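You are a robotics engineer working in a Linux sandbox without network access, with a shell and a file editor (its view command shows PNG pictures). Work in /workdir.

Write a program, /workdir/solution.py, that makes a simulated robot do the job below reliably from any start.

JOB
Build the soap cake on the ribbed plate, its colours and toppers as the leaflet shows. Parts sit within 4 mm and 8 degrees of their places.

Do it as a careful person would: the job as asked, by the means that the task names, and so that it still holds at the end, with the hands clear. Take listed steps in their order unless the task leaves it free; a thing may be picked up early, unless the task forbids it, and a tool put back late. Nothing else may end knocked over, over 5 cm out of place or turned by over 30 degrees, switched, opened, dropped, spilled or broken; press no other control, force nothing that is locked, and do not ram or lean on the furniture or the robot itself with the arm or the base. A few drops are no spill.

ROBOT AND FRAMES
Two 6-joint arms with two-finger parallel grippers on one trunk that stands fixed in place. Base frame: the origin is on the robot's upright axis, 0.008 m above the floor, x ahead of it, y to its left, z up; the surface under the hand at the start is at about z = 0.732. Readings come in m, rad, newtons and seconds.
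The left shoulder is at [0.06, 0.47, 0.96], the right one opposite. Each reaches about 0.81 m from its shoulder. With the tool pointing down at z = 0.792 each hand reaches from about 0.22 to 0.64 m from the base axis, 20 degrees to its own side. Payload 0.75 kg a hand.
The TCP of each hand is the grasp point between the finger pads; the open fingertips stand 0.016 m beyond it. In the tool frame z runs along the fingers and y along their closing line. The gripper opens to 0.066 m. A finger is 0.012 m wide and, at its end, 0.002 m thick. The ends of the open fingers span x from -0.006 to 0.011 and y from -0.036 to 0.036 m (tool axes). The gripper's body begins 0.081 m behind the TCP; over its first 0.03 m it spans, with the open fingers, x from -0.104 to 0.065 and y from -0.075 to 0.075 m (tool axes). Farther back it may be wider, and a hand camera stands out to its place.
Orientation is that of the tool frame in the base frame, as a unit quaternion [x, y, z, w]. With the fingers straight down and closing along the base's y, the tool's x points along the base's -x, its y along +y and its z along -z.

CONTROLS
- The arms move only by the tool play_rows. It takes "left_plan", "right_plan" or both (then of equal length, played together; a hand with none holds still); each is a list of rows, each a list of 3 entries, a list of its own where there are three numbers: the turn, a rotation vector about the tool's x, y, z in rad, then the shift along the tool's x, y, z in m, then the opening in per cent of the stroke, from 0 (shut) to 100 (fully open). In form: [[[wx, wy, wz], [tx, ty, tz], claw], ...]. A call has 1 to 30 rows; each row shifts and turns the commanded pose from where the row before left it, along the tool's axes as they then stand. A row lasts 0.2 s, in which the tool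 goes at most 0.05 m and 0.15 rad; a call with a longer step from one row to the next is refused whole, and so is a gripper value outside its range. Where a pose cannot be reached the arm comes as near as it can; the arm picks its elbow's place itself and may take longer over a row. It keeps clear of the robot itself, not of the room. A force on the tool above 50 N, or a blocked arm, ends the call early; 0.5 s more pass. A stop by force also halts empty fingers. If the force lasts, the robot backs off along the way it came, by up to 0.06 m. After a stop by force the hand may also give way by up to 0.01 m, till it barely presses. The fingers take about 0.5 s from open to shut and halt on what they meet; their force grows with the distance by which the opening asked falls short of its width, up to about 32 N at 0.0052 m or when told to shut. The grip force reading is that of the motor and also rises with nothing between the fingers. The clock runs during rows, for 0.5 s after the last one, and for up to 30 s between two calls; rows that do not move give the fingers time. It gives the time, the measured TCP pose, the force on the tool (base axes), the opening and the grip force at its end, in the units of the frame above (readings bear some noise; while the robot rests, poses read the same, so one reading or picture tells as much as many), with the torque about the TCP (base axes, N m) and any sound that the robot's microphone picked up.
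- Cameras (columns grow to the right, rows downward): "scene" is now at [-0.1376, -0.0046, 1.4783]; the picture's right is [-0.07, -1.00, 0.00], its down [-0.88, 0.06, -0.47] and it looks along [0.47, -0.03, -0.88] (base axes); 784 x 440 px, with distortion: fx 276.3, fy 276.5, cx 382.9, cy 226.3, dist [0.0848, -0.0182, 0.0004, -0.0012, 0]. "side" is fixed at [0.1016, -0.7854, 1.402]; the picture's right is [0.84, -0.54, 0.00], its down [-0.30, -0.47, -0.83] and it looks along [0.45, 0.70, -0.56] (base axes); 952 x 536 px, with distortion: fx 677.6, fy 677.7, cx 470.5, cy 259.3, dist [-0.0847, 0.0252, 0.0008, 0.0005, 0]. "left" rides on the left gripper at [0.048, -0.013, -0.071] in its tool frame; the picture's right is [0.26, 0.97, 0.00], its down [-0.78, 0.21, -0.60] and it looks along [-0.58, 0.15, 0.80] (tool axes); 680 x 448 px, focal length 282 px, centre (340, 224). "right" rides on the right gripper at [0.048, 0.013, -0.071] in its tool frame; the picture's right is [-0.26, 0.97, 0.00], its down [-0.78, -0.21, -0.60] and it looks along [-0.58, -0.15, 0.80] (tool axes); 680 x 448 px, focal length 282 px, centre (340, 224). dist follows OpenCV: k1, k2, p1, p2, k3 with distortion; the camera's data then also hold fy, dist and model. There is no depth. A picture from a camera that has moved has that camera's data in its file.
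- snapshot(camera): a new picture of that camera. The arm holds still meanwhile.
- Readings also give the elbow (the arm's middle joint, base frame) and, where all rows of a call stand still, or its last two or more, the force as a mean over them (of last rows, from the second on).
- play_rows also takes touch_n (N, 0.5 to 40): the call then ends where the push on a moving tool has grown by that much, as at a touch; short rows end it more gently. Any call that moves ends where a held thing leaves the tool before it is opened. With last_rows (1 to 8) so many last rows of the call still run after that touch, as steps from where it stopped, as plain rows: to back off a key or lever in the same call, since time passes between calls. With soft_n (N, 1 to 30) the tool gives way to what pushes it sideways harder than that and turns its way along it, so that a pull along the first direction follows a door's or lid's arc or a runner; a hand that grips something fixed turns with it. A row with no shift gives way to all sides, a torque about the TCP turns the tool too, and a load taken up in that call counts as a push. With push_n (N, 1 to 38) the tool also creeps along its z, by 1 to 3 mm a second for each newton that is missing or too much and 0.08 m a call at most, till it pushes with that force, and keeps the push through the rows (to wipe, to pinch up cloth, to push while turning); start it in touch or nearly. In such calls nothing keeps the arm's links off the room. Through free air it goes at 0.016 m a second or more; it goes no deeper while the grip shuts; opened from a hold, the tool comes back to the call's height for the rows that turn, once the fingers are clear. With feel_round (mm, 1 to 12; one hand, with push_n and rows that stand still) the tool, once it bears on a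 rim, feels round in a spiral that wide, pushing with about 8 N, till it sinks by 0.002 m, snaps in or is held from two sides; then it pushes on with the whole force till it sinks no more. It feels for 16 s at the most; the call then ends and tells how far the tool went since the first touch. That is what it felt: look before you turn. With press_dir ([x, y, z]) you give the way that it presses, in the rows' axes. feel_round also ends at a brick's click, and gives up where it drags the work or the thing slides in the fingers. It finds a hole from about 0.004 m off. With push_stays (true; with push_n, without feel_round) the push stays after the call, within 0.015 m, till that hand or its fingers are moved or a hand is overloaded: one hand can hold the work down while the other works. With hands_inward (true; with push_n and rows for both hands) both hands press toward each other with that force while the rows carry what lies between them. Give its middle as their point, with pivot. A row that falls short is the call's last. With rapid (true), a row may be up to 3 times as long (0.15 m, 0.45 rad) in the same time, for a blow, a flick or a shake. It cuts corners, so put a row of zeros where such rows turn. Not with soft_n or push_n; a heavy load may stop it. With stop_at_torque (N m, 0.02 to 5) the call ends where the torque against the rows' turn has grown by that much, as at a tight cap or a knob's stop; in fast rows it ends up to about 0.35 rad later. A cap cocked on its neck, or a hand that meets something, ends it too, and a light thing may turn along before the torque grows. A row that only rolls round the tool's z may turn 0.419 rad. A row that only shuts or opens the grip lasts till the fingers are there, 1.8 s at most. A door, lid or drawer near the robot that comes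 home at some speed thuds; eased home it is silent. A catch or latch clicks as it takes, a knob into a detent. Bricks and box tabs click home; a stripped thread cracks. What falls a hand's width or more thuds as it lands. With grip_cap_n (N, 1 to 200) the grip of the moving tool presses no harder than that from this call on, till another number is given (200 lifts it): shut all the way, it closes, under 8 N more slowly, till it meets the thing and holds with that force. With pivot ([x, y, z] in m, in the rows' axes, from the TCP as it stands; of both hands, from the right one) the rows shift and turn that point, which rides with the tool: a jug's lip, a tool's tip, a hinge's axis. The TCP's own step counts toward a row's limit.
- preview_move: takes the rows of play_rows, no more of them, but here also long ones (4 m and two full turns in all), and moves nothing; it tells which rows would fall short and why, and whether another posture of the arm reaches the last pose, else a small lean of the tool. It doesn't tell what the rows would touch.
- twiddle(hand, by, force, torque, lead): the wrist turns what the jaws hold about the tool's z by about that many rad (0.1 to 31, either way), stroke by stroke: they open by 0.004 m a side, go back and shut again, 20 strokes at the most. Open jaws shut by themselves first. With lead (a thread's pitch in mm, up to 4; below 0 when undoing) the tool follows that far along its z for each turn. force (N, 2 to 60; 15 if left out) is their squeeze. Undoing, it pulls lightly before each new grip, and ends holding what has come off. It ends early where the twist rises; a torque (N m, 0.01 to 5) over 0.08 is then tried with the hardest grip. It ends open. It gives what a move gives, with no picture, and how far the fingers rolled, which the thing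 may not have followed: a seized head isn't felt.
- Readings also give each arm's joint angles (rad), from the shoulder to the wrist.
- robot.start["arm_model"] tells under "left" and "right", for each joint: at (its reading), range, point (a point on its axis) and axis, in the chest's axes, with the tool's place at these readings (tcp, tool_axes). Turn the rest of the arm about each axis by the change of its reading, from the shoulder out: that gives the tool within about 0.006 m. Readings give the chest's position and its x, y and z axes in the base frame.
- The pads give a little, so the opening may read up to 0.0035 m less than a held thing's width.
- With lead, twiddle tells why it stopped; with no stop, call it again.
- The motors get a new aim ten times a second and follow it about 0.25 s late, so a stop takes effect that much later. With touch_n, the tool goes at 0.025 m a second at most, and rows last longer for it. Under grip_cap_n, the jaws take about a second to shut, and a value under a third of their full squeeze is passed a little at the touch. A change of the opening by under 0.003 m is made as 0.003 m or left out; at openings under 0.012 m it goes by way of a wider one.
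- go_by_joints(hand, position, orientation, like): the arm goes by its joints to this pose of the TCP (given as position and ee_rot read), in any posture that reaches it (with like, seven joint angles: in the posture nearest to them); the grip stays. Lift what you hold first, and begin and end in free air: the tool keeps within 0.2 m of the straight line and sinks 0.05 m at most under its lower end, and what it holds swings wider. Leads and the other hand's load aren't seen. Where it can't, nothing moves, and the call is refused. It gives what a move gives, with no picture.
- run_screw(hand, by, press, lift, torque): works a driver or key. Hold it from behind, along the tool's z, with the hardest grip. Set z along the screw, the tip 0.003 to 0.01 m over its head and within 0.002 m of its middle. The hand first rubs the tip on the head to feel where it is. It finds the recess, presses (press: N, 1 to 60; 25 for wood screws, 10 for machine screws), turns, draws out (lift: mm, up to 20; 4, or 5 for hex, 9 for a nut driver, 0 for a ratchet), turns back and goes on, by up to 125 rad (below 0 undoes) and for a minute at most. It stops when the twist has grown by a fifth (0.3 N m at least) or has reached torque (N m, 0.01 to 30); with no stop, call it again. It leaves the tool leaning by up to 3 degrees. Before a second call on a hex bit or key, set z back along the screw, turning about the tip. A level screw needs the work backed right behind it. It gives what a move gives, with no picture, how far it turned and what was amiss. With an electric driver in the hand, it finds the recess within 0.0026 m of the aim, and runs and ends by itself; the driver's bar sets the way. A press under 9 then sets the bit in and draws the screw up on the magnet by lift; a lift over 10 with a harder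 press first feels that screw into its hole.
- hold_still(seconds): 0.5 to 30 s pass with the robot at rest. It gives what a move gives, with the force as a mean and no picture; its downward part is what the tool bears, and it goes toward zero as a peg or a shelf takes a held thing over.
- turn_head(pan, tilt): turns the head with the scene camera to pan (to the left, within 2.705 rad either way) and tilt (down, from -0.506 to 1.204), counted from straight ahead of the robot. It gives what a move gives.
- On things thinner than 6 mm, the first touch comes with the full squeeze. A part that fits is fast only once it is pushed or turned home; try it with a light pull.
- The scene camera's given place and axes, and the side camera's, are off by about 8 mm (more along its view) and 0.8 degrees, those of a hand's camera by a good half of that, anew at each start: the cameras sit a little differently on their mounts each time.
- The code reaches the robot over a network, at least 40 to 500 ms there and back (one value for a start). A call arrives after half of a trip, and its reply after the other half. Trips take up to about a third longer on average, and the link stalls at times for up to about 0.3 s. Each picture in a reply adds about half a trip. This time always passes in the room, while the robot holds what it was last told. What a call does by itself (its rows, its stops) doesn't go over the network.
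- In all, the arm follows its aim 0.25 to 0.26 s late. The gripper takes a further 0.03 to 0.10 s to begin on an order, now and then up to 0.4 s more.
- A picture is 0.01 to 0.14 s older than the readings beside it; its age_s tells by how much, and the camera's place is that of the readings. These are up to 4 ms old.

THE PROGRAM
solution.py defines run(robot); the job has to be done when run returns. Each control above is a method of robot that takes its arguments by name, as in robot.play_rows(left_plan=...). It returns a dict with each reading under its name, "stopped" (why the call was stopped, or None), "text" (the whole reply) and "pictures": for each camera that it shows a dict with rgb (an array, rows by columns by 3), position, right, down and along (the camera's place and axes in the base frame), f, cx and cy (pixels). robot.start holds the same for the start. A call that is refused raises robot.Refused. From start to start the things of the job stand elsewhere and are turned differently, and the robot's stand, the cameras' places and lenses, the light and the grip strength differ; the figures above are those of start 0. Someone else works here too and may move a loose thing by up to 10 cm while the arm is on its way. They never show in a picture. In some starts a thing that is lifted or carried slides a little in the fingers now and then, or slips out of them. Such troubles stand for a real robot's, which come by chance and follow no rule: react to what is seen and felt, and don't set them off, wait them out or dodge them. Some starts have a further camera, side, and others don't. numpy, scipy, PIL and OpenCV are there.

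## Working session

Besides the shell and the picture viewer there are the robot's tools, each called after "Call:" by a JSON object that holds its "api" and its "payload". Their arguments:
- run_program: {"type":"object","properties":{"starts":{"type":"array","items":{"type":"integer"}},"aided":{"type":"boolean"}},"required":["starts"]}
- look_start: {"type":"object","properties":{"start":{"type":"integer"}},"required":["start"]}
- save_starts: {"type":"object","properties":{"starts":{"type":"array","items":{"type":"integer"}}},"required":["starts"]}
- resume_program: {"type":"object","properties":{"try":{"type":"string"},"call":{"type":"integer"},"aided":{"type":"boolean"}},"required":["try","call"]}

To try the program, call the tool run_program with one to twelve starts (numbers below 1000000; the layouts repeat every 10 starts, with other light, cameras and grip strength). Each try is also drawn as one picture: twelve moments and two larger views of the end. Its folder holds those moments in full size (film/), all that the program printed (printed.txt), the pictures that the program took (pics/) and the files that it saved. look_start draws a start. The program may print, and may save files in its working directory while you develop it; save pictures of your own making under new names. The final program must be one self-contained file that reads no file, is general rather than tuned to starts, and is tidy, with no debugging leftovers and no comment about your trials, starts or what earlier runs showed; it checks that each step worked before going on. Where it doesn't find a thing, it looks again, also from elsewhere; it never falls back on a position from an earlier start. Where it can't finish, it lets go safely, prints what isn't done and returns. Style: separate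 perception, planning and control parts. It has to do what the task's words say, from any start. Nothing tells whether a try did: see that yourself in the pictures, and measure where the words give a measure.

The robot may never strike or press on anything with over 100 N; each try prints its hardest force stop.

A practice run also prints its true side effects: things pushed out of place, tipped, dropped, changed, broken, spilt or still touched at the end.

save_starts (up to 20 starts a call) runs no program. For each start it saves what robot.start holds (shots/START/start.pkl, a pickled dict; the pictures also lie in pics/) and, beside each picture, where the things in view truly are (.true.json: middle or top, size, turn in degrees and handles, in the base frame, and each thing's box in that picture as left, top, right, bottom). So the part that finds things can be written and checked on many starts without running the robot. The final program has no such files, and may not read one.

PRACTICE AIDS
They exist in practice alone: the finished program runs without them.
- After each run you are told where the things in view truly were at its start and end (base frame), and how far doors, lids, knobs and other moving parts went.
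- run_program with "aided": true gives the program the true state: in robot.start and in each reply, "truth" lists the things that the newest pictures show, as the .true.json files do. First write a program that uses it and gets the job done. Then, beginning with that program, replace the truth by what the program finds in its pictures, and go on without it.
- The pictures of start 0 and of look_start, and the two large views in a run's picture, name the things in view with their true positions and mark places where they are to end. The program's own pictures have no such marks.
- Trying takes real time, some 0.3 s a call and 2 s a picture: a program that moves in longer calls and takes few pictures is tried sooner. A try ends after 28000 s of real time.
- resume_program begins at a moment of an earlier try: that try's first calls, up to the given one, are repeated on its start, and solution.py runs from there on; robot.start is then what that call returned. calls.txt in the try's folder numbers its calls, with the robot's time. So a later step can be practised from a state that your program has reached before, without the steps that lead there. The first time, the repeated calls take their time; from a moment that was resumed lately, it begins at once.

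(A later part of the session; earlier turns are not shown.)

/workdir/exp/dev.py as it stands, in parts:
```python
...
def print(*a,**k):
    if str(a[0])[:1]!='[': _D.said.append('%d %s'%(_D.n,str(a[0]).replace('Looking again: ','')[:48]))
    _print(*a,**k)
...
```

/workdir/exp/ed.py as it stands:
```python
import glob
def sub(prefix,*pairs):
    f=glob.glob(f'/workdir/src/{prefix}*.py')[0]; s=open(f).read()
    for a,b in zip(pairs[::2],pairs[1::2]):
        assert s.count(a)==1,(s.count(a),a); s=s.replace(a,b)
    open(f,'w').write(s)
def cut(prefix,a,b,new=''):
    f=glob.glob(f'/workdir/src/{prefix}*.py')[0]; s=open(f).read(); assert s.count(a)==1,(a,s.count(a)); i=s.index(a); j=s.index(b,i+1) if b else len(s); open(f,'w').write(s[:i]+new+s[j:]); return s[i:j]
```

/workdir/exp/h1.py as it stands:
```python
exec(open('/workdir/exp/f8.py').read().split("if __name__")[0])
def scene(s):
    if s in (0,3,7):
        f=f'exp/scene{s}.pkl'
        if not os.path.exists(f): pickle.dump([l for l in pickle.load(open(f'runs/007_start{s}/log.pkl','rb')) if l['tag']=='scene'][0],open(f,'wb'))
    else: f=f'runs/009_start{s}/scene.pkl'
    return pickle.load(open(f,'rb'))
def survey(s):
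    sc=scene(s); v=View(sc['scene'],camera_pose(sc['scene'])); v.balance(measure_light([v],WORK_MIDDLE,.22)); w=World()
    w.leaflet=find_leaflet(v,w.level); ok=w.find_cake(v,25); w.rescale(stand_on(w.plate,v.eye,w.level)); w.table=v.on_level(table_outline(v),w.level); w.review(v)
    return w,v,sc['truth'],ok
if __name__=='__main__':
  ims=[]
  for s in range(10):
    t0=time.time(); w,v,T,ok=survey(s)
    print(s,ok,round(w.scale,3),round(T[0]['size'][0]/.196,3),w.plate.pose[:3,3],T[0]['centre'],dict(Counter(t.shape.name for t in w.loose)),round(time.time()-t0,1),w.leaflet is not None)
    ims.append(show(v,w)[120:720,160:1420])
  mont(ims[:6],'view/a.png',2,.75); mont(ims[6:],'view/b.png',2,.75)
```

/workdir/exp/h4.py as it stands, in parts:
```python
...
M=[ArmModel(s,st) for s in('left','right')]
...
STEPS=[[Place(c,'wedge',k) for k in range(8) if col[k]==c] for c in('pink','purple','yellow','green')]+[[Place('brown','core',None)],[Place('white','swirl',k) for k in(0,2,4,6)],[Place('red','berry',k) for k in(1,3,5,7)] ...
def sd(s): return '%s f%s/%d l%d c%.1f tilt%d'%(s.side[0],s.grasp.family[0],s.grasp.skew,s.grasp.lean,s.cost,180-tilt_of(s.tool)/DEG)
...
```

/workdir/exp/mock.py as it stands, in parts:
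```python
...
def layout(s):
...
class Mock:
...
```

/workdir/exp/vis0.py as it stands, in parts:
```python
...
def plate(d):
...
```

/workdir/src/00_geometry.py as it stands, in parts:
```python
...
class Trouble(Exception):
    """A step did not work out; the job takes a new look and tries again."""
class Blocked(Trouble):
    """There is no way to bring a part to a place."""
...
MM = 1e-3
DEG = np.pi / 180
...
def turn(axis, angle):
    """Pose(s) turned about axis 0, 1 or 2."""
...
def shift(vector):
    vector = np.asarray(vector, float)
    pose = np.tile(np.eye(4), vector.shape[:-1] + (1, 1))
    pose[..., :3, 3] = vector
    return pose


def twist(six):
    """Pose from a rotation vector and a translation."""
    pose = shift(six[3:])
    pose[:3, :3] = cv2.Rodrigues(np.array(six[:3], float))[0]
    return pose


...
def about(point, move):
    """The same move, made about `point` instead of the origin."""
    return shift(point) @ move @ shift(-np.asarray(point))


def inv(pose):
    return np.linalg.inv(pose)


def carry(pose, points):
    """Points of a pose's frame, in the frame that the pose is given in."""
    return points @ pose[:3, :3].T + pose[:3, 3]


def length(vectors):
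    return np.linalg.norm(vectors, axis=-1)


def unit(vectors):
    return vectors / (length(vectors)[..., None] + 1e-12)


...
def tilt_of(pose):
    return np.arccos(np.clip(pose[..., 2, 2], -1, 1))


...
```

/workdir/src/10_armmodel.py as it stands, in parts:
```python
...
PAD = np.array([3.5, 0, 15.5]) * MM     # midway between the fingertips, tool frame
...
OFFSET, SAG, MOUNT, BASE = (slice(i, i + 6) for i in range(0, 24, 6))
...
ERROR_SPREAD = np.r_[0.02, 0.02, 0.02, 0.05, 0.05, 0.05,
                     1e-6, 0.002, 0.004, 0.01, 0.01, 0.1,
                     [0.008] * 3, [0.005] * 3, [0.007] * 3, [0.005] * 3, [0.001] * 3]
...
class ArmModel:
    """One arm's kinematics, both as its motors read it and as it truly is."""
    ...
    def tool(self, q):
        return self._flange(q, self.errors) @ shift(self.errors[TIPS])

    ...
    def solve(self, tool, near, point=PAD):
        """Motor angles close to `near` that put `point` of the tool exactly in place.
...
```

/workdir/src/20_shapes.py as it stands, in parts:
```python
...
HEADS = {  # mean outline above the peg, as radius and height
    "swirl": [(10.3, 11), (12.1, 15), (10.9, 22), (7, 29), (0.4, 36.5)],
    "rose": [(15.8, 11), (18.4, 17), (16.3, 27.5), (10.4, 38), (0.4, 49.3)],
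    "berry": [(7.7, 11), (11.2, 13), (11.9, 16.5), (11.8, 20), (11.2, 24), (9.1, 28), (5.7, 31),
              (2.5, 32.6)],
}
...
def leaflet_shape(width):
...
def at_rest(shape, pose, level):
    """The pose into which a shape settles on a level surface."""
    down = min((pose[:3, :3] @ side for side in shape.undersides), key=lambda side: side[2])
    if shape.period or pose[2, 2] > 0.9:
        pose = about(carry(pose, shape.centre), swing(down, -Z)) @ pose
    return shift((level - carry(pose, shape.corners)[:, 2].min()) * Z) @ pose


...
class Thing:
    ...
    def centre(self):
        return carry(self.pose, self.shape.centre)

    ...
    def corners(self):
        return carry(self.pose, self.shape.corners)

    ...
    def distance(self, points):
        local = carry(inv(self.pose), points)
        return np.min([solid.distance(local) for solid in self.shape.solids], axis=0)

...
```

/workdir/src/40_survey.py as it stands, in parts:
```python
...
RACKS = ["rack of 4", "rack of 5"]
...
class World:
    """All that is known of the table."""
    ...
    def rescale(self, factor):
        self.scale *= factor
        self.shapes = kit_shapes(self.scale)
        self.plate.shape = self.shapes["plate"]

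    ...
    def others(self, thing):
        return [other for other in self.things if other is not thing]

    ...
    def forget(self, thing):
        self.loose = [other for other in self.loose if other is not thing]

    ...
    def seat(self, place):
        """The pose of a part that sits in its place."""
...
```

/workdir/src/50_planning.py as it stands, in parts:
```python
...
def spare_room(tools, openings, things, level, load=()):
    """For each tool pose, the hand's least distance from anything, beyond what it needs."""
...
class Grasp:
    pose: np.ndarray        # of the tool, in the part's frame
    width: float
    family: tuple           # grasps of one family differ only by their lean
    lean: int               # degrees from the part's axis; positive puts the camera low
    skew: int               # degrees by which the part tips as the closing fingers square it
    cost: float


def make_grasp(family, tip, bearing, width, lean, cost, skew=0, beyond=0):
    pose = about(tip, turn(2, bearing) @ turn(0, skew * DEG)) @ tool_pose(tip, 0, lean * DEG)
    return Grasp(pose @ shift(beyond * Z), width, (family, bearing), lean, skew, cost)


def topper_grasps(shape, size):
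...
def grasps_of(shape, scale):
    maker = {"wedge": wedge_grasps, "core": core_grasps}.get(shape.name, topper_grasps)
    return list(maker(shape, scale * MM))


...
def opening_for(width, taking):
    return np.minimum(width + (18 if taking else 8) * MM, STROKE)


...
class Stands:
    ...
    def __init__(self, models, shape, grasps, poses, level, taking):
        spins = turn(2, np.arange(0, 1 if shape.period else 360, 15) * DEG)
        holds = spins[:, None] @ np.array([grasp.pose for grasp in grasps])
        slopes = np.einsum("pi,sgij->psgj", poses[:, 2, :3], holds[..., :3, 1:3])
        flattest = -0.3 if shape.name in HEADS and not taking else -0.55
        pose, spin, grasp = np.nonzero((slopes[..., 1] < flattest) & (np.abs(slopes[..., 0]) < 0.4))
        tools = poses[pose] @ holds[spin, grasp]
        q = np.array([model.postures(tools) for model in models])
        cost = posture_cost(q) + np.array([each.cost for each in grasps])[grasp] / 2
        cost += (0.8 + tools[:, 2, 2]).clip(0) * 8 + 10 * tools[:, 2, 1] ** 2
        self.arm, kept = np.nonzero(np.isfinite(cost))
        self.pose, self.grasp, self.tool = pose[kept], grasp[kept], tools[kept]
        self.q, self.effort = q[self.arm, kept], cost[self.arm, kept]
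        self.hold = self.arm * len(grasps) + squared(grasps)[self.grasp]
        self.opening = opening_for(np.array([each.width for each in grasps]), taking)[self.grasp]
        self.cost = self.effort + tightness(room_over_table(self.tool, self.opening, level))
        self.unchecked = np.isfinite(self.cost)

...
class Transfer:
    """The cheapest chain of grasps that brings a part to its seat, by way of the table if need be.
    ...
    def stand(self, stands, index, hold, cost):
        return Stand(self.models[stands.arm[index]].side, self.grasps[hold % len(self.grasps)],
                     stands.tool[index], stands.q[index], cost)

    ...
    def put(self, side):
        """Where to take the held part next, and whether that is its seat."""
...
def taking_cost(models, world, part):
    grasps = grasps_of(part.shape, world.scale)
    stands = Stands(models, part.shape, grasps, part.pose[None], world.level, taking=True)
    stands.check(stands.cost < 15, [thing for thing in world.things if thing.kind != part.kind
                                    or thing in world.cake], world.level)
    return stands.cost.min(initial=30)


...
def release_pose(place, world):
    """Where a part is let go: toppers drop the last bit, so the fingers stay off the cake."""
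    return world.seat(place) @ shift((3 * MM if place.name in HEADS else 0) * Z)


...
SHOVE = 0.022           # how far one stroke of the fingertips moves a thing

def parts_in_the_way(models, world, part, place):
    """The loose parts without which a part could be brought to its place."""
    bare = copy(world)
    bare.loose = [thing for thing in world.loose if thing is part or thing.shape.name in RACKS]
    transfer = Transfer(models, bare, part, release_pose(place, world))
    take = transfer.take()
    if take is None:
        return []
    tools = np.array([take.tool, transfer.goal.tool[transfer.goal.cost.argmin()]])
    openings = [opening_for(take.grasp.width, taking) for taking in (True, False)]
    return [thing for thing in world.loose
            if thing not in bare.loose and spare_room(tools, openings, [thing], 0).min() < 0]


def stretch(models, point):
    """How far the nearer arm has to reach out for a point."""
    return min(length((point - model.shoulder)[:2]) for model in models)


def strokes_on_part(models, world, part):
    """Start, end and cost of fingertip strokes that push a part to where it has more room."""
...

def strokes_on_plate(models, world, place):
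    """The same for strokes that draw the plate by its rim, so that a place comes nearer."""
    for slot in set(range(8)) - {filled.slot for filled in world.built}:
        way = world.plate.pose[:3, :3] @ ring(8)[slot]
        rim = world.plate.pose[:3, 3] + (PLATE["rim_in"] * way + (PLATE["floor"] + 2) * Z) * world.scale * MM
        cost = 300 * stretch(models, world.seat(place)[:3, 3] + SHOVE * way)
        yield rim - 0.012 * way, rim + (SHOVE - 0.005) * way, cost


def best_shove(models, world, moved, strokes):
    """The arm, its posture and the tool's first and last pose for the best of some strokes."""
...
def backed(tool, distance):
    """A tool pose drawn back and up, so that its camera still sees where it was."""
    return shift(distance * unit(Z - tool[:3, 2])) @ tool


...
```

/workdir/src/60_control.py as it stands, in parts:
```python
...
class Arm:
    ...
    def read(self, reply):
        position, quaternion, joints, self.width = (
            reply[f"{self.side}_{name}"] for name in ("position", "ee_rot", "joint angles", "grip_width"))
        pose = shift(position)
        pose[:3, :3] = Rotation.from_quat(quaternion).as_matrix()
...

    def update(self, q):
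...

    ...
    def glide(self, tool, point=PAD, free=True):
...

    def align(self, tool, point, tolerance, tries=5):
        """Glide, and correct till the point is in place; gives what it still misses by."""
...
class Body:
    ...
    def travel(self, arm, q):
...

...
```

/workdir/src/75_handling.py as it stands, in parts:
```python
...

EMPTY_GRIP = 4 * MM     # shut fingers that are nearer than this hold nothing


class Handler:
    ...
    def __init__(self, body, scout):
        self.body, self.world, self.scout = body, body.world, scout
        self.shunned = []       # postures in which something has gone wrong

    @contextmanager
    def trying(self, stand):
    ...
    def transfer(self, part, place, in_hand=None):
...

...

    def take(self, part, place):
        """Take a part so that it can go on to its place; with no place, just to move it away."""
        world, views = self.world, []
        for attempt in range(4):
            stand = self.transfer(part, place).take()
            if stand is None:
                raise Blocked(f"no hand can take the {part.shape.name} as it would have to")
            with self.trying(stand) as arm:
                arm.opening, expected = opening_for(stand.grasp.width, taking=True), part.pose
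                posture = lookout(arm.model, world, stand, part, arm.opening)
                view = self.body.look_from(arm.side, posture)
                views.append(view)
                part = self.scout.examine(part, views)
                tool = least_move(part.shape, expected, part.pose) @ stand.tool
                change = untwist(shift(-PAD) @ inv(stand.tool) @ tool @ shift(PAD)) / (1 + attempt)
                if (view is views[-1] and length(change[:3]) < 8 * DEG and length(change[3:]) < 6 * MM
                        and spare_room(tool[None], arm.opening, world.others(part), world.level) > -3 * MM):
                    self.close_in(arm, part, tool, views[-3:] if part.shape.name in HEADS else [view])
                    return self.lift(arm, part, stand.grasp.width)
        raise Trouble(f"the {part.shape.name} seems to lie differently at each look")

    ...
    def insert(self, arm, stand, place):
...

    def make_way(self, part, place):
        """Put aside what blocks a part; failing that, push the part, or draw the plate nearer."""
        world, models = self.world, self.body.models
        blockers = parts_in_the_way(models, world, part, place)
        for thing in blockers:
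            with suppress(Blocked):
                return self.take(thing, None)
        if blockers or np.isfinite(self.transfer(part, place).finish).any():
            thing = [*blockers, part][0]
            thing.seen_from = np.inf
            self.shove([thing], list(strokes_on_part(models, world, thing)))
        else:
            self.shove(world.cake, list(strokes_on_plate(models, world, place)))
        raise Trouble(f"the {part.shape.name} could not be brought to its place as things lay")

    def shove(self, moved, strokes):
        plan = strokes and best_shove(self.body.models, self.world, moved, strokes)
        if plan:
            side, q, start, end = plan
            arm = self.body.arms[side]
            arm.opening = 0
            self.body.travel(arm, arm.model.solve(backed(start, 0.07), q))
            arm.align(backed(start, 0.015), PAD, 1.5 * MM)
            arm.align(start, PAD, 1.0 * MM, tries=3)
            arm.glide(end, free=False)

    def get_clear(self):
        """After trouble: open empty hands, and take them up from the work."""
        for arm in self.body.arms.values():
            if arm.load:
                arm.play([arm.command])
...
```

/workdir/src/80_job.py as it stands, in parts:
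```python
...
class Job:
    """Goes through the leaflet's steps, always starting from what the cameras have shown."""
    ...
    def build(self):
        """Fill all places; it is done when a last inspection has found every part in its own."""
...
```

View /workdir/view/a.png

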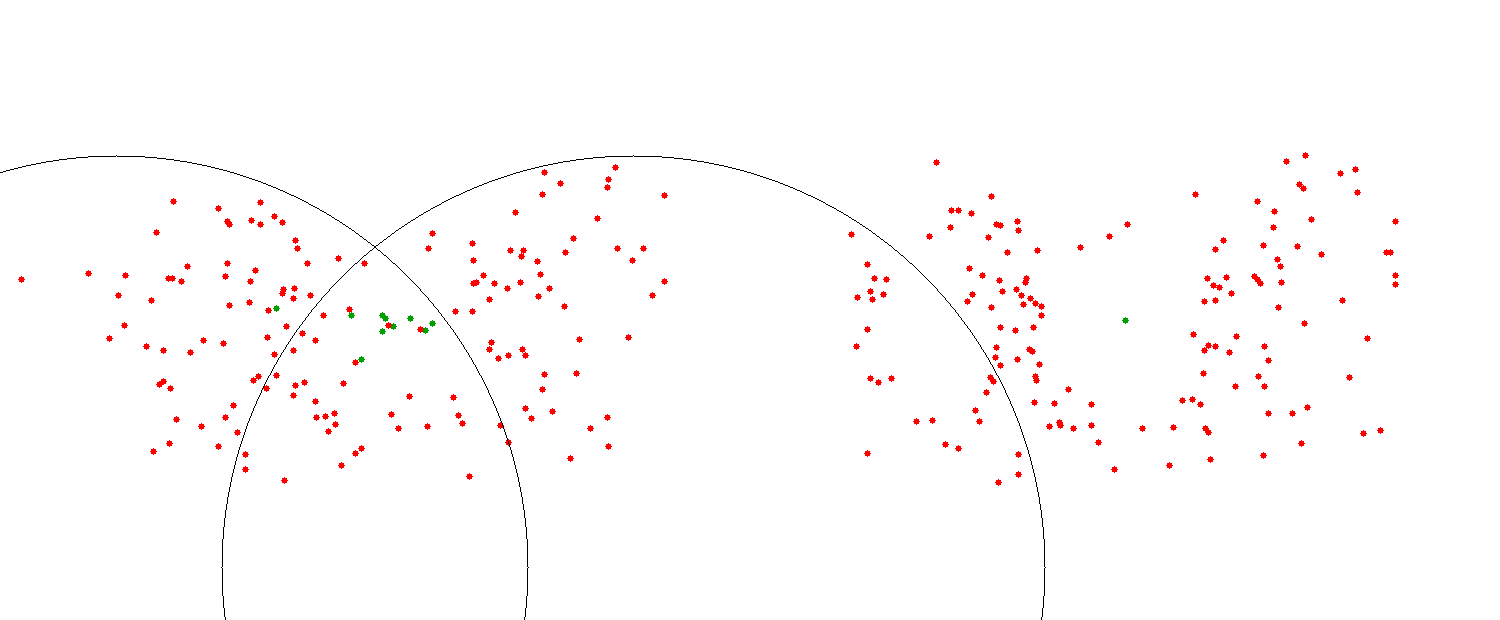

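```bash
cd /workdir && for f in exp/[hijkm][0-9].py; do echo "$f $(wc -l <$f) $(grep -c rng $f) $(sed -n 2p $f | cut -c1-140)"; done; cat exp/mock.py
```

```text
exp/h1.py 18 0 def scene(s):
exp/h2.py 8 0 R=Run('10:3'); L=R.log; last=None
exp/h3.py 17 0 exec(open('/workdir/exp/f8.py').read().split("\nif __name__")[0].split('\n',1)[1])
exp/h4.py 27 0 st=pickle.load(open('shots/0/start.pkl','rb'))
exp/h5.py 23 0 ims=[]; LT=[]; _l=likest_colour
exp/h6.py 17 0 def track(R):
exp/i1.py 12 0 R=Run('10:3'); ims=[]
exp/i2.py 10 0 K=kit_shapes(1); m=M[1]
exp/j1.py 11 0 exec(open('/workdir/exp/look.py').read().split("\nif __name__")[0])
exp/j2.py 18 0 exec(open('/workdir/exp/look.py').read().split("\nif __name")[0])
exp/j3.py 18 1 exec(open('/workdir/exp/look.py').read().split("\nif __name")[0])
exp/j4.py 9 0 exec(open('/workdir/exp/look.py').read().split("\nif __name")[0])
exp/j5.py 15 1 exec(open('/workdir/exp/look.py').read().split("\nif __name")[0])
exp/k1.py 11 0 exec(open('/workdir/exp/look.py').read().split("\nif __name")[0])
exp/k2.py 15 0 exec(open('/workdir/exp/look.py').read().split("\nif __name")[0])
exp/k3.py 20 0 exec(open('/workdir/exp/look.py').read().split("\nif __name")[0])
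exp/k4.py 8 0 exec(open('/workdir/exp/look.py').read().split("\nif __name")[0])
exp/k5.py 14 0 exec(open('/workdir/exp/look.py').read().split("\nif __name")[0])
exp/k6.py 8 0 exec(open('/workdir/exp/look.py').read().split("\nif __name")[0])
exp/k7.py 15 0 exec(open('/workdir/exp/look.py').read().split("\nif __name")[0]); exec(open('/workdir/exp/h1.py').read().split("\nif __name")[0].split('\n'
exp/m1.py 11 0 sys.path.insert(0,'exp'); from mont import mont
exp/m2.py 8 0 sys.path.insert(0,'exp'); from mont import mont
exec(open('/workdir/exp/h4.py').read().split("\nif __name__")[0])
import colorsys
def hsv(h,s,v): return np.array(colorsys.hsv_to_rgb(h/360,s,v))*255
RGB=dict(white=hsv(0,0,.88),pink=hsv(338,.31,.9),red=hsv(349,.66,.7),purple=hsv(258,.36,.75),yellow=hsv(50,.54,.88),green=hsv(90,.37,.75),brown=hsv(17,.38,.52),wood=hsv(34,.43,.8),table=hsv(200,.3,.66),rib=hsv(215,.22,.68))
TEX=cv2.imread('/workdir/exp/tex.png')[:,:,::-1]
def layout(s):
    f=f'/workdir/exp/lay{s}.pkl'
    if not os.path.exists(f):
        w,v,T,ok=survey(s); k0=T[0]['size'][0]/.196; z=T[0]['foot_top_z'][0]
        E=np.array([t['centre'] for t in T[1:]]); A=np.array([min((o.centre for o in w.loose if o.shape.name in t['name']),key=lambda c:length(c-t['centre'])) for t in T[1:]]); k=length(A-E)<.06
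        H=np.linalg.lstsq(np.c_[A[k,:2],np.ones(k.sum())],E[k,:2],rcond=None)[0]; L=[]
        for t in T:
            n=t['name'].split(); L.append((n[-1],dict(plate='white',swirl='white',berry='red',rose='pink',core='brown').get(n[-1],n[0]),np.array(t['centre'][:2]),(wrap(t['yaw'],45) if n[-1]=='plate' else t['yaw'])*DEG,t['tilt']))
        for o in w.loose+[w.leaflet]:
            p=np.r_[(o.pose[:2,3] if o is w.leaflet else o.centre[:2]),1]@H
            if all(length(p-l[2])>.03 for l in L) and sum(l[0]==o.shape.name for l in L)<dict(wedge=8,swirl=4,berry=4).get(o.shape.name,1): L.append((o.shape.name,o.colour,p,heading(o.pose[:,0]),112*(s==6 and o.shape.name=='rose')))
        if sum(l[0]=='berry' for l in L)<4: L.append(('berry','red',np.array([.3,-.5]),0,0))
        pickle.dump((k0,z,np.ptp(w.leaflet.shape.corners[:,1]),L),open(f,'wb'))
    return pickle.load(open(f,'rb'))
def faces(solid):
    if not hasattr(solid,'F'):
        solid.F=[]
        for n,o in zip(solid.normals,solid.offsets): solid.F.append((n,np.flatnonzero(abs(solid.corners@n+o)<5e-5)))
    return solid.F
class Mock:
    class Refused(Exception): pass
    def __init__(s,start,drop=0,move=0):
        r=s.rng=np.random.default_rng(start); s.drop=drop; s.mv=move; k,s.z,W,L=layout(start%10); s.k=k*r.uniform(.98,1.02); s.z+=r.uniform(-.005,.005); K=kit_shapes(s.k); K['leaflet']=leaflet_shape(W); s.things=[]
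        for n,c,p,yaw,tilt in L:
            t=Thing(K[n],c,shift([*p,s.z])@turn(2,yaw)@turn(1,tilt*DEG)); t.pose=at_rest(t.shape,t.pose,s.z); t.seated=False; s.things.append(t)
        s.things[0].pose[0,3]+=float(os.environ.get('PX',0))
        s.plate=s.things[0]; s.M={m:ArmModel(m,st) for m in('left','right')}; s.calls=0; s.snaps=0; s.head=(0,1.); s.herr=twist(r.normal(0,1,6)*np.r_[[.012]*3,[.007]*3]); s.f=r.uniform(275,390); s.worst=0
        for n,m in s.M.items():
            m.errors=r.normal(0,.8,27)*ERROR_SPREAD; m.q=np.delete(st[n+'_joint angles'],2)*m.signs; m.c=m.q.copy(); m.cmd=m.nominal(m.c); m.w=STROKE; m.held=None; m.band=np.array([1.5,15,r.uniform(2,10),1,1,1])*1e-3; m.bias=r.normal(0,.003,6)-[0,.007,0,0,0,0]; m.ideal=ArmModel(n,st)
        s.start=dict(st,**s.reply())
    def reply(s,stopped=None):
        d=dict(stopped=stopped,text='',clock=s.calls); s.calls+=1
        for n,m in s.M.items():
            P=m.nominal(m.q); d.update({n+'_position':(P[:3,3]+s.rng.normal(0,2e-4,3)).tolist(),n+'_ee_rot':Rotation.from_matrix(P[:3,:3]).as_quat().round(3).tolist(),n+'_joint angles':np.insert((m.q*m.signs/.00175).round()*.00175,2,0).tolist(),n+'_grip_width':m.w,n+'_force':[0,0,0],n+'_grasp_force':0})
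        return d
    def step(s,m,noise):
        c=m.ideal.postures(m.cmd); assert np.isfinite(c).all() and np.abs(c-m.c).max()<.5,(c,m.c); m.c=c
        mid=c-m.bias+np.array([0,2,2,0,0,0])*1e-3*m.gravity(c)+noise; m.q=np.clip(m.q,mid-m.band,mid+m.band); T=m.tool(m.q)
        if m.held: m.held.pose=T@m.ih
        if T[2,3]<s.z+.2:
            p,o,_=hand_points(); g=gaps(carry(T,p+o*m.w),[t for t in s.things if t is not m.held],s.z).min()
            if m.w==0 and g<0 and hasattr(m,'last'):
                d=unit((T-m.last)[:3,3]*[1,1,0])*MM; P=carry(T,p)
                for t in s.things[1:]:
                    for i in range(30*(t.shape.name not in RACKS+['leaflet'] and not t.seated)):
                        if t.distance(P).min()<0: t.pose=shift(d)@t.pose; g=0
            if m.w==0 and hasattr(m,'last'):
                tip=carry(T,PAD); e=(tip-s.plate.centre)*[1,1,0]
                if tip[2]<s.z+.015 and .077*s.k<length(e)<.09*s.k:
                    for t in [t for t in s.things if t.seated]+[s.plate]: t.pose=shift(e-unit(e)*.077*s.k)@t.pose
            m.last=T
            if g<-.003: print('   !! hand hits %.1f'%(g*1e3),s.calls)
    def go_by_joints(s,hand,position,orientation,like):
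        m=s.M[hand]; m.cmd=shift(position); m.cmd[:3,:3]=Rotation.from_quat(orientation).as_matrix(); s.step(m,0); return s.reply()
    def land(s,t):
        n=t.shape.name; S=[]; f=s.plate.pose@shift(PLATE['floor']*s.k*MM*Z)
        if n=='wedge': S=[f@turn(2,i*np.pi/4)@shift(WEDGE['hole_at']*s.k*MM*X) for i in range(8)]
        elif n=='core': S=[f]
        else: S=[c.pose@shift((c.shape.height-11*s.k*MM)*Z) for c in s.things if c.seated and c.shape.name not in HEADS]
        for p in S:
            d=(t.pose-p)[:3,3]
            if length(d[:2])<.0055 and abs(d[2])<.009 and tilt_of(t.pose)<.2: t.pose=p; t.seated=True; return
        if t.corners[:,2].min()>s.z+.008 or s.plate.distance(t.corners).min()<0:
            c=t.centre
            for i in range(999):
                R=t.shape.rests(16); R=R[s.rng.integers(min(len(R),4))]; t.pose=shift([*(c[:2]+s.rng.normal(0,.02+.002*i,2)),s.z])@R[s.rng.integers(len(R))]
                if t.centre[0]>.24 and min(o.distance(np.r_[t.centre[:2],s.z+.004]) for o in s.things if o is not t)>t.shape.radius: break
            print('   ** fell',t.kind,t.centre,tilt_of(t.pose)/DEG)
        else:
            a=tilt_of(t.pose)/DEG
            if n in HEADS and a>9:
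                b=(75 if 69<a<82 and s.rng.random()<.8 else 117) if n=='swirl' else (45 if a<85 else 116) if n=='rose' else min(LYING[n],key=lambda x:abs(x-a))
                t.pose=about(t.centre,twist(np.r_[unit(np.cross(Z,t.pose[:3,2]))*(b-a)*DEG,0,0,0]))@t.pose
            t.pose=at_rest(t.shape,t.pose,s.z)
    def play_rows(s,left_plan=None,right_plan=None,**kw):
        m=s.M['left' if left_plan else 'right']; rows=left_plan or right_plan; assert len(rows)<=30; noise=m.noise=s.rng.normal(0,.6,6)*Lag.NOISE if np.abs([r[1] for r in rows]).max()>1e-7 or not hasattr(m,'noise') else m.noise
        if len(rows)>20 and s.rng.random()<s.mv and m.tool(m.q)[2,3]>s.z+.15:
            t=s.things[s.rng.integers(len(s.things))] if s.rng.random()<.6 else s.plate; G=[t]+[o for o in s.things if o.seated and t is s.plate]
            for i in range(50*(not t.seated and t is not m.held and t.shape.name not in RACKS+['leaflet'])):
                d=ring(36)[s.rng.integers(36)]*s.rng.uniform(.03,.1)
                if t.centre[0]+d[0]>.24 and min(o.distance(np.r_[(t.centre+d)[:2],s.z+.004]) for o in s.things if o not in G)>t.shape.radius:
                    for o in G: o.pose=shift(d)@o.pose
                    print('   ** moved',t.kind,d,t.centre); break
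        for w,t,claw in rows:
            assert length(np.array(w))<=.15 and length(np.array(t))<=.05 and 0<=claw<=100,(w,t,claw)
            m.cmd=m.cmd@twist(np.r_[w,t]); s.step(m,noise); want=claw/100*STROKE; T=m.tool(m.q)
            if m.held and want>m.w: t,m.held=m.held,None; s.land(t)
            if m.held and s.rng.random()<s.drop and T[2,3]>s.z+.08: t,m.held,m.w=m.held,None,0; s.land(t); return s.reply('it left the tool')
            if not m.held:
                if want<m.w:
                    for t in s.things[1:]:
                        ys=np.linspace(-m.w/2,m.w/2,133); d=np.min([t.distance(carry(T,PAD+dx*X+np.outer(ys,Y))) for dx in(-.005,0,.005)],0) if length(t.centre-T[:3,3])<.08 else [1]
                        if min(d)<0:
                            y=ys[d<0]; m.held=t; t.seated=False; m.ih=shift(-y.mean()*Y)@inv(T)@t.pose; want=np.ptp(y)-.002; break
                m.w=want
        return s.reply()
    def turn_head(s,pan,tilt): s.head=pan,tilt; return s.reply()
    def snapshot(s,camera):
        s.snaps+=1
        if camera=='scene':
            P=shift([-.14,0,1.48])@turn(2,s.head[0])@turn(1,s.head[1]+np.pi/2)@turn(2,-np.pi/2); cam=Camera(P@s.herr,s.f*2,(784,440),(1568,880)); extra=[]
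        else:
            m=s.M[camera]; P=m.nominal(m.q)@m.mount; cam=Camera(m.camera(m.q),564,(680,448),(1360,896)); extra=[Thing(Shape('f',[x],[]),'',m.tool(m.q)) for x in finger_solids(m.w+.002*bool(m.held))]
        im=np.full((*cam.size[::-1],3),185,np.uint8)
        def poly(p,c):
            z=(p-cam.eye)@cam.pose[:3,2]-.012
            if z.max()<=0: return
            if z.min()<0: p=np.vstack([p[z>0]]+[a+(b-a)*za/(za-zb) for a,za in zip(p[z>0],z[z>0]) for b,zb in zip(p[z<0],z[z<0])])
            cv2.fillConvexPoly(im,(cv2.convexHull(cam.project(p).astype(np.float32))*16).astype(np.int32),tuple(float(x) for x in c),cv2.LINE_8,4)
        poly(np.array([[x,y,s.z] for x in(.15,.9) for y in(-.74,.74)]),RGB['table'])
        lf=next(t for t in s.things if t.shape.name=='leaflet'); W=np.ptp(lf.shape.corners[:,1]); o,a,b=carry(inv(cam.pose)@lf.pose,on_sheet([[-.5,SHEET_HEIGHT],[-.5+1/600,SHEET_HEIGHT],[-.5,SHEET_HEIGHT-1/600]],W))
        Hm=np.array([[cam.f,0,cam.centre[0]],[0,cam.f,cam.centre[1]],[0,0,1]])@np.c_[a-o,b-o,o]; poly(lf.corners[:4],(1,2,3)); np.copyto(im,cv2.warpPerspective(TEX,Hm,tuple(cam.size),borderMode=cv2.BORDER_REPLICATE),where=(im[...,:1]==1))
        k=s.k*MM; pp=s.plate.pose; poly(s.plate.corners,RGB['white']*.85); poly(carry(pp,ring(64)*98*k+8*k*Z),RGB['white']); R=ring(48)
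        for a,b in zip(R,np.roll(R,1,0)): poly(carry(pp,np.array([d*r+h*Z for d in(a,b) for r in(81.9,86.3) for h in(8.9,15)])*k),RGB['rib'])
        for a in ring(8,.5): poly(carry(pp,np.array([a*r+np.cross(Z,a)*e+h*Z for r in(32.3,82) for e in(-1.2,1.2) for h in(8.9,14.4)])*k),RGB['rib'])
        for t in sorted([t for t in s.things[1:] if t is not lf]+extra,key=lambda t:-length((t.centre if t.colour else t.corners[0])-cam.eye)+(0 if t.colour else .01)):
            if not t.colour: poly(t.corners,(25,25,25)); continue
            if not cam.frames(cam.project(t.corners)).any() and t.shape.name not in RACKS: continue
            e=carry(inv(t.pose),cam.eye); c=RGB[t.colour]; n=t.shape.name
            if n in HEADS:
                for so in t.shape.solids[:1 if t.seated else 2]: poly(carry(t.pose,so.corners),c)
                continue
            so=t.shape.solids[0]
            for nn,ix in faces(so):
                p=so.corners[ix]
                if (e-p[0])@nn>0:
                    sh=.85+.15*(t.pose[:3,:3]@nn)@[.2,.2,1]; poly(carry(t.pose,p),c*sh)
                    if n=='wedge' and abs(nn[2])<.5: p=p.copy(); p[:,2]=np.where(p[:,2]>.01,22.7,16.5)*k; poly(carry(t.pose,p),RGB['white']*sh)
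            if e[2]>t.shape.height and n in('wedge','core'): poly(carry(t.pose,ring(24)*4.4*k+t.shape.height*Z),c*.5)
        im=cv2.resize(im,None,fx=.5,fy=.5,interpolation=cv2.INTER_AREA); s.calls+=1
        return dict(pictures={camera:dict(rgb=im,position=P[:3,3],right=P[:3,0],down=P[:3,1],along=P[:3,2],f=cam.f/2,cx=cam.size[0]/4,cy=cam.size[1]/4)})
if __name__=='__main__':
    exec(open('/workdir/exp/dev.py').read()); exec(open(os.environ.get('XP','/dev/null')).read()); a=sys.argv[1:]+['0','0']; 
    for n in map(int,a[0].split(',')):
        os.chdir('/workdir'); r=Mock(n,float(a[1]),float(a[2])); os.system(f'rm -rf /tmp/mock{n}; mkdir /tmp/mock{n}'); os.chdir(f'/tmp/mock{n}'); t0=time.time(); run(r)
        print('== start',n,'seated',sum(t.seated for t in r.things),'calls',r.calls,'snaps',r.snaps,round(time.time()-t0),flush=True)
```

```bash
cd /workdir && cat exp/h4.py | head -12; cat > /tmp/t.py <<'E'
exec(open('/workdir/exp/mock.py').read().split("\nif __name__")[0])
for s in range(10):
    k,z,W,L=layout(s); p=L[0][2]; r=Mock(s)
    P=[t for t in r.things if t.shape.name in('wedge','core',*HEADS)]
    d=sorted(length((a.centre-b.centre)[:2]) for a in P for b in P if id(a)<id(b))[:3]
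    print(s,'%.2f %.3f %.2f'%(k,z,W),p,[(l[0][-1],(l[2]-p).round(2).tolist(),round(l[3]/DEG)) for l in L if l[0] in RACKS+['leaflet']],np.array(d),[round(float(min(o.distance(np.r_[a.centre[:2],r.z+.003]) for a in P)),3) for o in r.things if o not in P],'%.3f'%max(stretch(r.M.values(),a.centre) for a in P))
E
python3 /tmp/t.py
```

```text
exec(open('/workdir/exp/h1.py').read().split("\nif __name__")[0])
st=pickle.load(open('shots/0/start.pkl','rb'))
M=[ArmModel(s,st) for s in('left','right')]
col=['yellow','green','pink','purple']*2
STEPS=[[Place(c,'wedge',k) for k in range(8) if col[k]==c] for c in('pink','purple','yellow','green')]+[[Place('brown','core',None)],[Place('white','swirl',k) for k in(0,2,4,6)],[Place('red','berry',k) for k in(1,3,5,7)],[Place('pink','rose',None)]]
def sd(s): return '%s f%s/%d l%d c%.1f tilt%d'%(s.side[0],s.grasp.family[0],s.grasp.skew,s.grasp.lean,s.cost,180-tilt_of(s.tool)/DEG)
if __name__=='__main__':
 for s in map(int,sys.argv[1:]):
    w,v,T,ok=survey(s); d=shift(np.r_[T[0]['centre'][:2],T[0]['foot_top_z'][0]]-w.plate.pose[:3,3])
    for t in w.things: t.pose=d@t.pose
    w.level=w.plate.pose[2,3]; n=0; t0=time.time()
    for step in STEPS:
0 0.95 0.732 0.41 [ 0.512 -0.065] [('5', [0.0, 0.37], -179), ('4', [0.03, -0.37], -178), ('t', [0.19, -0.03], 3)] [0.072 0.076 0.088] [0.054, 0.036, 0.059, 0.052] 0.695
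1 0.97 0.742 0.42 [ 0.518 -0.013] [('5', [0.02, 0.37], -170), ('4', [0.06, -0.39], -175), ('t', [0.17, -0.08], 12)] [0.08  0.081 0.081] [0.07, 0.05, 0.072, 0.039] 0.710
2 1.00 0.746 0.43 [ 0.512 -0.019] [('5', [0.03, 0.38], -177), ('4', [0.07, -0.36], -177), ('t', [0.22, 0.02], 7)] [0.075 0.086 0.087] [0.075, 0.067, 0.055, 0.05] 0.744
3 1.01 0.741 0.48 [ 0.49  -0.091] [('5', [0.05, 0.38], 179), ('4', [0.03, -0.36], -2), ('t', [0.2, 0.0], 3)] [0.049 0.075 0.079] [0.06, 0.041, 0.041, 0.043] 0.682
4 1.03 0.734 0.43 [ 0.503 -0.104] [('5', [0.04, 0.37], 179), ('4', [0.03, -0.37], -2), ('t', [0.2, -0.05], 2)] [0.063 0.072 0.076] [0.051, 0.066, 0.096, 0.06] 0.732
5 1.04 0.738 0.45 [ 0.498 -0.034] [('5', [0.02, 0.35], -179), ('4', [0.03, -0.39], -180), ('t', [0.16, -0.03], 6)] [0.071 0.08  0.083] [0.064, 0.056, 0.056, 0.041] 0.713
6 1.07 0.743 0.44 [0.53  0.179] [('5', [0.11, 0.33], -180), ('4', [-0.01, -0.41], -6), ('t', [0.2, -0.06], -8)] [0.081 0.081 0.088] [0.051, 0.055, 0.044, 0.054] 0.727
7 1.08 0.732 0.46 [0.438 0.024] [('5', [0.1, 0.38], -177), ('4', [0.15, -0.36], -161), ('t', [0.29, 0.02], 7)] [0.09  0.093 0.097] [0.069, 0.043, 0.021, 0.071] 0.712
8 0.92 0.742 0.43 [0.517 0.042] [('5', [-0.01, 0.35], -177), ('4', [0.03, -0.4], -177), ('t', [0.14, -0.05], -1)] [0.078 0.086 0.087] [0.038, 0.042, 0.044, 0.053] 0.692
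9 1.01 0.747 0.43 [ 0.489 -0.014] [('5', [0.04, 0.36], -177), ('4', [0.08, -0.38], -177), ('t', [0.24, -0.0], 7)] [0.08  0.087 0.091] [0.055, 0.052, 0.044, 0.045] 0.736
```

```bash
cd /workdir && cat > exp/plan.py <<'E'
# planner-only simulation on random layouts: python3 exp/plan.py lo-hi|a,b,c [v]
exec(open('/workdir/exp/h4.py').read().split("\nif __name__")[0])
V='v' in sys.argv; LIM=float(os.environ.get('LIM',.745))
def make(seed):
    r=np.random.default_rng(seed); w=World(); w.rescale(r.uniform(.92,1.08)); z=w.level=r.uniform(.730,.750); K=w.shapes
    Ms=[ArmModel(s,st) for s in('left','right')]
    for m in Ms: m.errors=r.normal(0,.6,27)*ERROR_SPREAD; m.errors[SAG][1:3]=r.uniform(0,.002,2)
    p=np.r_[r.uniform(.45,.535),r.uniform(-.15,.18),z]; w.plate.pose=shift(p)@turn(2,r.uniform(-10,10)*DEG)
    w.leaflet=Thing(leaflet_shape(.435*w.scale),'white',shift([max(r.uniform(.66,.73),p[0]+.14),p[1]+r.uniform(-.07,.03),z])@turn(2,r.uniform(-10,12)*DEG))
    w.loose=[Thing(K[n],'wood',shift(p+[r.uniform(-.01,.11),s*r.uniform(.34,.4),0])@turn(2,r.normal(0,6)*DEG)) for n,s in zip(RACKS,(-1,1))]
    w.table=np.array([[x,p[1]+y,z] for x in(.2,.9) for y in(-.65,.65)])
    for pl in sum(STEPS,[]):
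        while 1:
            c=p+[r.uniform(-.3,.3),r.uniform(-.5,.5),0]; sh=K[pl.name]; big=pl.name not in HEADS
            if c[0]>.215 and stretch(Ms,c)<LIM and carry(inv(w.leaflet.pose),c)[0]<.12 and all(o.distance(c+.003*Z)>(.038+.018*big) if o.shape.name in RACKS+['plate','leaflet'] else length((o.centre-c)[:2])>.062+.012*(big+(o.shape.name not in HEADS)) for o in w.things): break
        tilt=r.choice(dict(rose=[0]*8+[45,118],berry=[0]*38+[64,94]).get(pl.name,[0]))
        w.loose.append(Thing(sh,pl.colour,at_rest(sh,shift(c)@turn(2,r.uniform(0,7))@about(sh.centre,turn(1,tilt*DEG)),z),.2))
    return w,Ms,r
class O: pass
class H(Handler):
    def say(s,*a): s.ev.append(' '.join(map(str,a))); V and print('  ',*a)
    def take(s,part,place):
        x=s.transfer(part,place).take()
        if x is None: s.say('BLOCKED',part.kind,part.centre,'%.3f'%stretch(s.body.models,part.centre),round(tilt_of(part.pose)/DEG),place and place.slot); raise Blocked('no')
        s.say('take',part.kind,part.centre,sd(x)); s.n+=1; s.risky+='0.25' in x.grasp.family[0] or '0.1 ' in x.grasp.family[0] or 'corner' in x.grasp.family[0]
        s.world.forget(part); s.world.held=[part]; s.side=x.side; G=grasps_of(part.shape,s.world.scale); s.ih=inv(next(g for g in G if g.family==x.grasp.family and g.lean==x.grasp.lean and not g.skew).pose)
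    def deliver(s,place):
        w=s.world; part=w.held[0]; x,final=s.transfer(part,place,s.ih).put(s.side)
        if x is None: x,final=s.transfer(part,None,s.ih).put(s.side)
        if x is None: raise Trouble('no room')
        w.held=[]
        if final: part.pose=w.seat(place); w.built[place]=part
        else: part.pose=at_rest(part.shape,x.tool@inv(x.grasp.pose),w.level); w.loose.append(part); s.say('down',part.centre,round(tilt_of(part.pose)/DEG))
    def shove(s,moved,strokes):
        plan=strokes and best_shove(s.body.models,s.world,moved,strokes); s.say('SHOVE',moved[0].kind,plan and (plan[3]-plan[2])[:3,3]); s.sh+=bool(plan)
        if plan:
            d=unit((plan[3]-plan[2])[:3,3])
            for t in moved:
                t.pose=shift(d*(getattr(s,'far',None) or SHOVE))@t.pose
                if len(moved)==1 and t.shape.name in HEADS and not t.toppled: t.pose=at_rest(t.shape,shift(d*.015)@about(t.centre,twist(np.r_[np.cross(Z,d)*(94 if t.shape.name=='berry' else 118)*DEG,0,0,0]))@t.pose,s.world.level)
        return bool(plan)
    def get_clear(s): pass
def sim(seed):
    w,Ms,r=make(seed); b=O(); b.world=w; b.models=Ms; b.robot=O(); b.robot.Refused=Trouble; sc=O(); sc.survey=lambda:0; sc.close_up=lambda p:0; sc.inspect=lambda:w.unsure.clear()
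    def ex(p,v): p.seen_from=.2; return p
    sc.examine=ex; globals().update(World=lambda W=World:w,Body=lambda *a:b,Scout=lambda b:sc)
    try: j=Job(None)
    finally: globals().update(World=type(w))
    h=j.handler=H(b,sc); h.ev=[]; h.n=h.risky=h.sh=0; j.steps=STEPS; t0=time.time(); ok=True
    try: j.build()
    except Trouble: ok=False
    _pr(seed,'ok' if ok else 'FAIL','takes',h.n,'risky',h.risky,'shoves',h.sh,'t%.0f'%(time.time()-t0),'' if ok else [e for e in h.ev if e[0]in'BS'][:3:2]+h.ev[-1:],flush=True)
_pr=print
if not V:
    def print(*a,**k): pass
TRIES_PER_PLACE=12
if __name__=='__main__':
    a=sys.argv[1]
    for s in (range(*map(int,a.split('-'))) if '-' in a else map(int,a.split(','))): sim(s)
E
cat > exp/plans.sh <<'E'
#!/bin/sh
cd /workdir; export OMP_NUM_THREADS=1 OPENBLAS_NUM_THREADS=1
(timeout ${T:-560} python3 exp/plan.py $1 > /tmp/a.txt 2>&1 & timeout ${T:-560} python3 exp/plan.py $2 > /tmp/b.txt 2>&1; wait)
cat /tmp/a.txt /tmp/b.txt | grep -v "ok.*risky 0 shoves 0" | cut -c1-230; cat /tmp/a.txt /tmp/b.txt | wc -l
E
chmod +x exp/plans.sh; exp/plans.sh 0-100 100-200
```

```text
4 ok takes 20 risky 0 shoves 1 t12 
27 ok takes 20 risky 0 shoves 1 t12 
34 FAIL takes 16 risky 0 shoves 0 t36 ["BLOCKED ('red', 'berry') [ 0.218 -0.546  0.758] 0.175 64 5", "SHOVE ('red', 'berry') None", "SHOVE ('red', 'berry') None"]
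36 ok takes 22 risky 1 shoves 0 t13 
46 ok takes 19 risky 0 shoves 1 t9 
100 ok takes 22 risky 0 shoves 1 t15 
102 FAIL takes 10 risky 0 shoves 1 t19 ["BLOCKED ('white', 'swirl') [0.729 0.155 0.759] 0.740 0 6", "SHOVE ('white', 'swirl') [-0.016 -0.016  0.   ]", "SHOVE ('white', 'swirl') None"]
110 ok takes 20 risky 0 shoves 2 t15 
118 FAIL takes 15 risky 0 shoves 6 t43 ["BLOCKED ('green', 'wedge') [ 0.788 -0.375  0.773] 0.734 0 1", "SHOVE ('green', 'wedge') [-0.008  0.02   0.   ]", "SHOVE ('red', 'berry') None"]
120 ok takes 21 risky 1 shoves 0 t12 
126 FAIL takes 15 risky 0 shoves 6 t30 ["BLOCKED ('red', 'berry') [ 0.663 -0.112  0.76 ] 0.701 94 7", "SHOVE ('red', 'berry') [-0.038  0.     0.   ]", "SHOVE ('red', 'berry') [-0.011 -0.028  0.   ]"]
130 ok takes 20 risky 0 shoves 2 t14 
135 ok takes 22 risky 0 shoves 1 t14 
91
```

```bash
cd /workdir && python3 - <<'E'
import sys; sys.path.insert(0,'/workdir/exp')
from ed import *
cut('50','def parts_in_the_way(','def stretch(','''def things_in_the_way(models, world, part, place):
    """The loose things without which a part could be brought to its place; racks only if need be."""
    for staying in (RACKS, []):
        bare = copy(world)
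        bare.loose = [thing for thing in world.loose if thing is part or thing.shape.name in staying]
        transfer = Transfer(models, bare, part, release_pose(place, world))
        take = transfer.take()
        if take and not (take.grasp.doubtful and staying):
            tools = np.array([take.tool, transfer.goal.tool[transfer.goal.cost.argmin()]])
            openings = [opening_for(take.grasp.width, taking) for taking in (True, False)]
            return [thing for thing in world.loose
                    if thing not in bare.loose and spare_room(tools, openings, [thing], 0).min() < 0]
    return []


''')
sub('50','''def strokes_on_plate(''','''def strokes_on_rack(models, world, rack, part):
    """The same for strokes that nudge the end of a rack aside, so that a hand gets at a part."""
    end = np.clip(carry(inv(rack.pose), part.centre)[0], -0.75 * rack.shape.radius, 0.75 * rack.shape.radius)
    for way in (rack.pose[:3, 1], -rack.pose[:3, 1]):
        nudged, after = replace(rack, pose=shift(SHOVE * way) @ rack.pose), copy(world)
        after.loose = [nudged if thing is rack else thing for thing in world.loose]
        if all(nudged.distance(other.corners).min() > 0 for other in world.others(rack)):
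            back = rack.centre + end * rack.pose[:3, 0] - rack.shape.corners[:, 1].max() * way
            yield back - 0.012 * way, back + SHOVE * way, taking_cost(models, after, part)


def strokes_on_plate(''',
'''    cost: float


def make_grasp(''','''    cost: float

    @property
    def doubtful(self):
        return self.cost > 30


def make_grasp(''',
'''np.arange(0, 1 if shape.period else 360, 15) * DEG''','''np.arange(0, 1 if shape.period else 360, 5 if len(poses) == 1 else 15) * DEG''')
sub('75','''    def take(self, part, place):''','''    def take(self, part, place, anyhow=False):''',
'''            if stand is None:
                raise Blocked(''','''            if stand is None or stand.grasp.doubtful and not anyhow:
                raise Blocked(''',
'''has gone wrong
''','''has gone wrong
        self.nudges = Counter()
''')
cut('75','    def make_way(','    def shove(','''    def make_way(self, part, place):
        """Move what blocks a part; failing that, move the part as best can be, or draw the plate nearer."""
        world, models = self.world, self.body.models
        blockers = things_in_the_way(models, world, part, place)
        racks = [thing for thing in blockers if thing.shape.name in RACKS]
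        parts = [thing for thing in blockers if thing not in racks]
        for rack in racks:
            self.nudges[rack.kind] += 1
            if self.nudges[rack.kind] <= NUDGES_PER_RACK:
                self.shove([rack], strokes_on_rack(models, world, rack, part))
        if np.isfinite(self.transfer(part, place).finish).any():
            parts.append(part)
        for thing in parts:
            with suppress(Blocked):
                return self.take(thing, place if thing is part else None, anyhow=True)
        for thing in parts:
            self.shove([thing], strokes_on_part(models, world, thing))
        if not parts:
            self.shove(world.cake, strokes_on_plate(models, world, place))
        raise Trouble(f"the {part.shape.name} cannot be brought to its place as things lie")

''')
cut('75','    def shove(','    def get_clear(','''    def shove(self, moved, strokes):
        """Make the best of some strokes, if any can be made; then things have to be looked at anew."""
        strokes = list(strokes)
        plan = strokes and best_shove(self.body.models, self.world, moved, strokes)
        if plan:
            side, q, start, end = plan
            arm = self.body.arms[side]
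            arm.opening, moved[0].seen_from = 0, np.inf
            self.body.travel(arm, arm.model.solve(backed(start, 0.07), q))
            arm.align(backed(start, 0.015), PAD, 1.5 * MM)
            arm.align(start, PAD, 1.0 * MM, tries=3)
            arm.glide(end, free=False)
            raise Trouble(f"the {moved[0].shape.name} had to be pushed a little")

''')
sub('75','''hold nothing
''','''hold nothing
NUDGES_PER_RACK = 2     # so that it stays about where it was
''')
s=open('exp/plan.py').read()
s=s.replace("def take(s,part,place):","def take(s,part,place,anyhow=False):").replace("if x is None: s.say('BLOCKED'","if x is None or x.grasp.doubtful and not anyhow: s.say('BLOCKED'").replace("        plan=strokes and","        strokes=list(strokes); plan=strokes and").replace("        return bool(plan)","            raise Trouble('pushed')")
open('exp/plan.py','w').write(s)
E
python3 exp/plan.py 102,118,126 v | grep -v "^   take.* c[0-9]\.[0-9] " | cut -c1-140 | awk '!s[$0]++' | head -90
```

```text
   take ('pink', 'wedge') [0.622 0.003 0.763] r fhigh side/0 l50 c11.0 tilt50
   take ('green', 'wedge') [0.499 0.33  0.763] l ffull/0 l10 c10.8 tilt10
   down [0.38  0.02  0.763] 0
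   BLOCKED ('white', 'swirl') [0.729 0.155 0.759] 0.740 0 6
   SHOVE ('wood', 'rack of 5') [ 0.002 -0.034  0.   ]
Looking again: pushed.
   SHOVE ('wood', 'rack of 5') None
   SHOVE ('white', 'swirl') [-0.016 -0.016  0.   ]
   BLOCKED ('white', 'swirl') [0.703 0.129 0.752] 0.728 118 6
   SHOVE ('white', 'swirl') None
Looking again: the swirl cannot be brought to its place as things lie.
102 FAIL takes 10 risky 0 shoves 2 t30 ["BLOCKED ('white', 'swirl') [0.729 0.155 0.759] 0.740 0 6", "SHOVE ('wood', 'rack of 5') [ 0.002 -0.
   BLOCKED ('green', 'wedge') [ 0.788 -0.375  0.773] 0.734 0 1
   SHOVE ('green', 'wedge') [-0.008  0.02   0.   ]
   BLOCKED ('green', 'wedge') [ 0.78  -0.355  0.773] 0.729 0 1
   SHOVE ('green', 'wedge') [ 0.   -0.03  0.  ]
   BLOCKED ('green', 'wedge') [ 0.78  -0.377  0.773] 0.726 0 1
   SHOVE ('green', 'wedge') [-0.011  0.028  0.   ]
   BLOCKED ('green', 'wedge') [ 0.771 -0.356  0.773] 0.720 0 1
   BLOCKED ('green', 'wedge') [ 0.771 -0.378  0.773] 0.717 0 1
   SHOVE ('green', 'wedge') [-0.018  0.044  0.   ]
   take ('green', 'wedge') [ 0.763 -0.358  0.773] r fhigh full/0 l50 c15.8 tilt50
   down [0.4   0.12  0.773] 0
   take ('green', 'wedge') [ 0.775 -0.514  0.773] r fside/0 l-40 c12.7 tilt40
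   down [ 0.58  -0.3    0.773] 0
   BLOCKED ('red', 'berry') [0.218 0.449 0.761] 0.159 64 5
   SHOVE ('red', 'berry') [ 0.    -0.048  0.   ]
   BLOCKED ('red', 'berry') [0.218 0.427 0.761] 0.164 64 5
   SHOVE ('red', 'berry') None
Looking again: the berry cannot be brought to its place as things lie.
118 FAIL takes 15 risky 0 shoves 6 t72 ["BLOCKED ('green', 'wedge') [ 0.788 -0.375  0.773] 0.734 0 1", "BLOCKED ('green', 'wedge') [ 0.788 -
   down [0.3   0.06  0.769] 0
   down [0.34  0.04  0.769] 0
   BLOCKED ('red', 'berry') [ 0.663 -0.112  0.76 ] 0.701 94 7
   SHOVE ('red', 'berry') [-0.038  0.     0.   ]
   BLOCKED ('red', 'berry') [ 0.641 -0.112  0.76 ] 0.682 94 7
   SHOVE ('red', 'berry') [-0.011  0.028  0.   ]
   BLOCKED ('red', 'berry') [ 0.632 -0.092  0.76 ] 0.686 94 7
   SHOVE ('red', 'berry') [0.   0.03 0.  ]
   BLOCKED ('red', 'berry') [ 0.632 -0.07   0.76 ] 0.698 94 7
   SHOVE ('red', 'berry') [-0.011 -0.028  0.   ]
   take ('red', 'berry') [ 0.624 -0.09   0.76 ] r ffull/0 l110 c29.7 tilt25
   down [ 0.36  -0.16   0.759] 64
126 ok takes 21 risky 0 shoves 4 t62 
```

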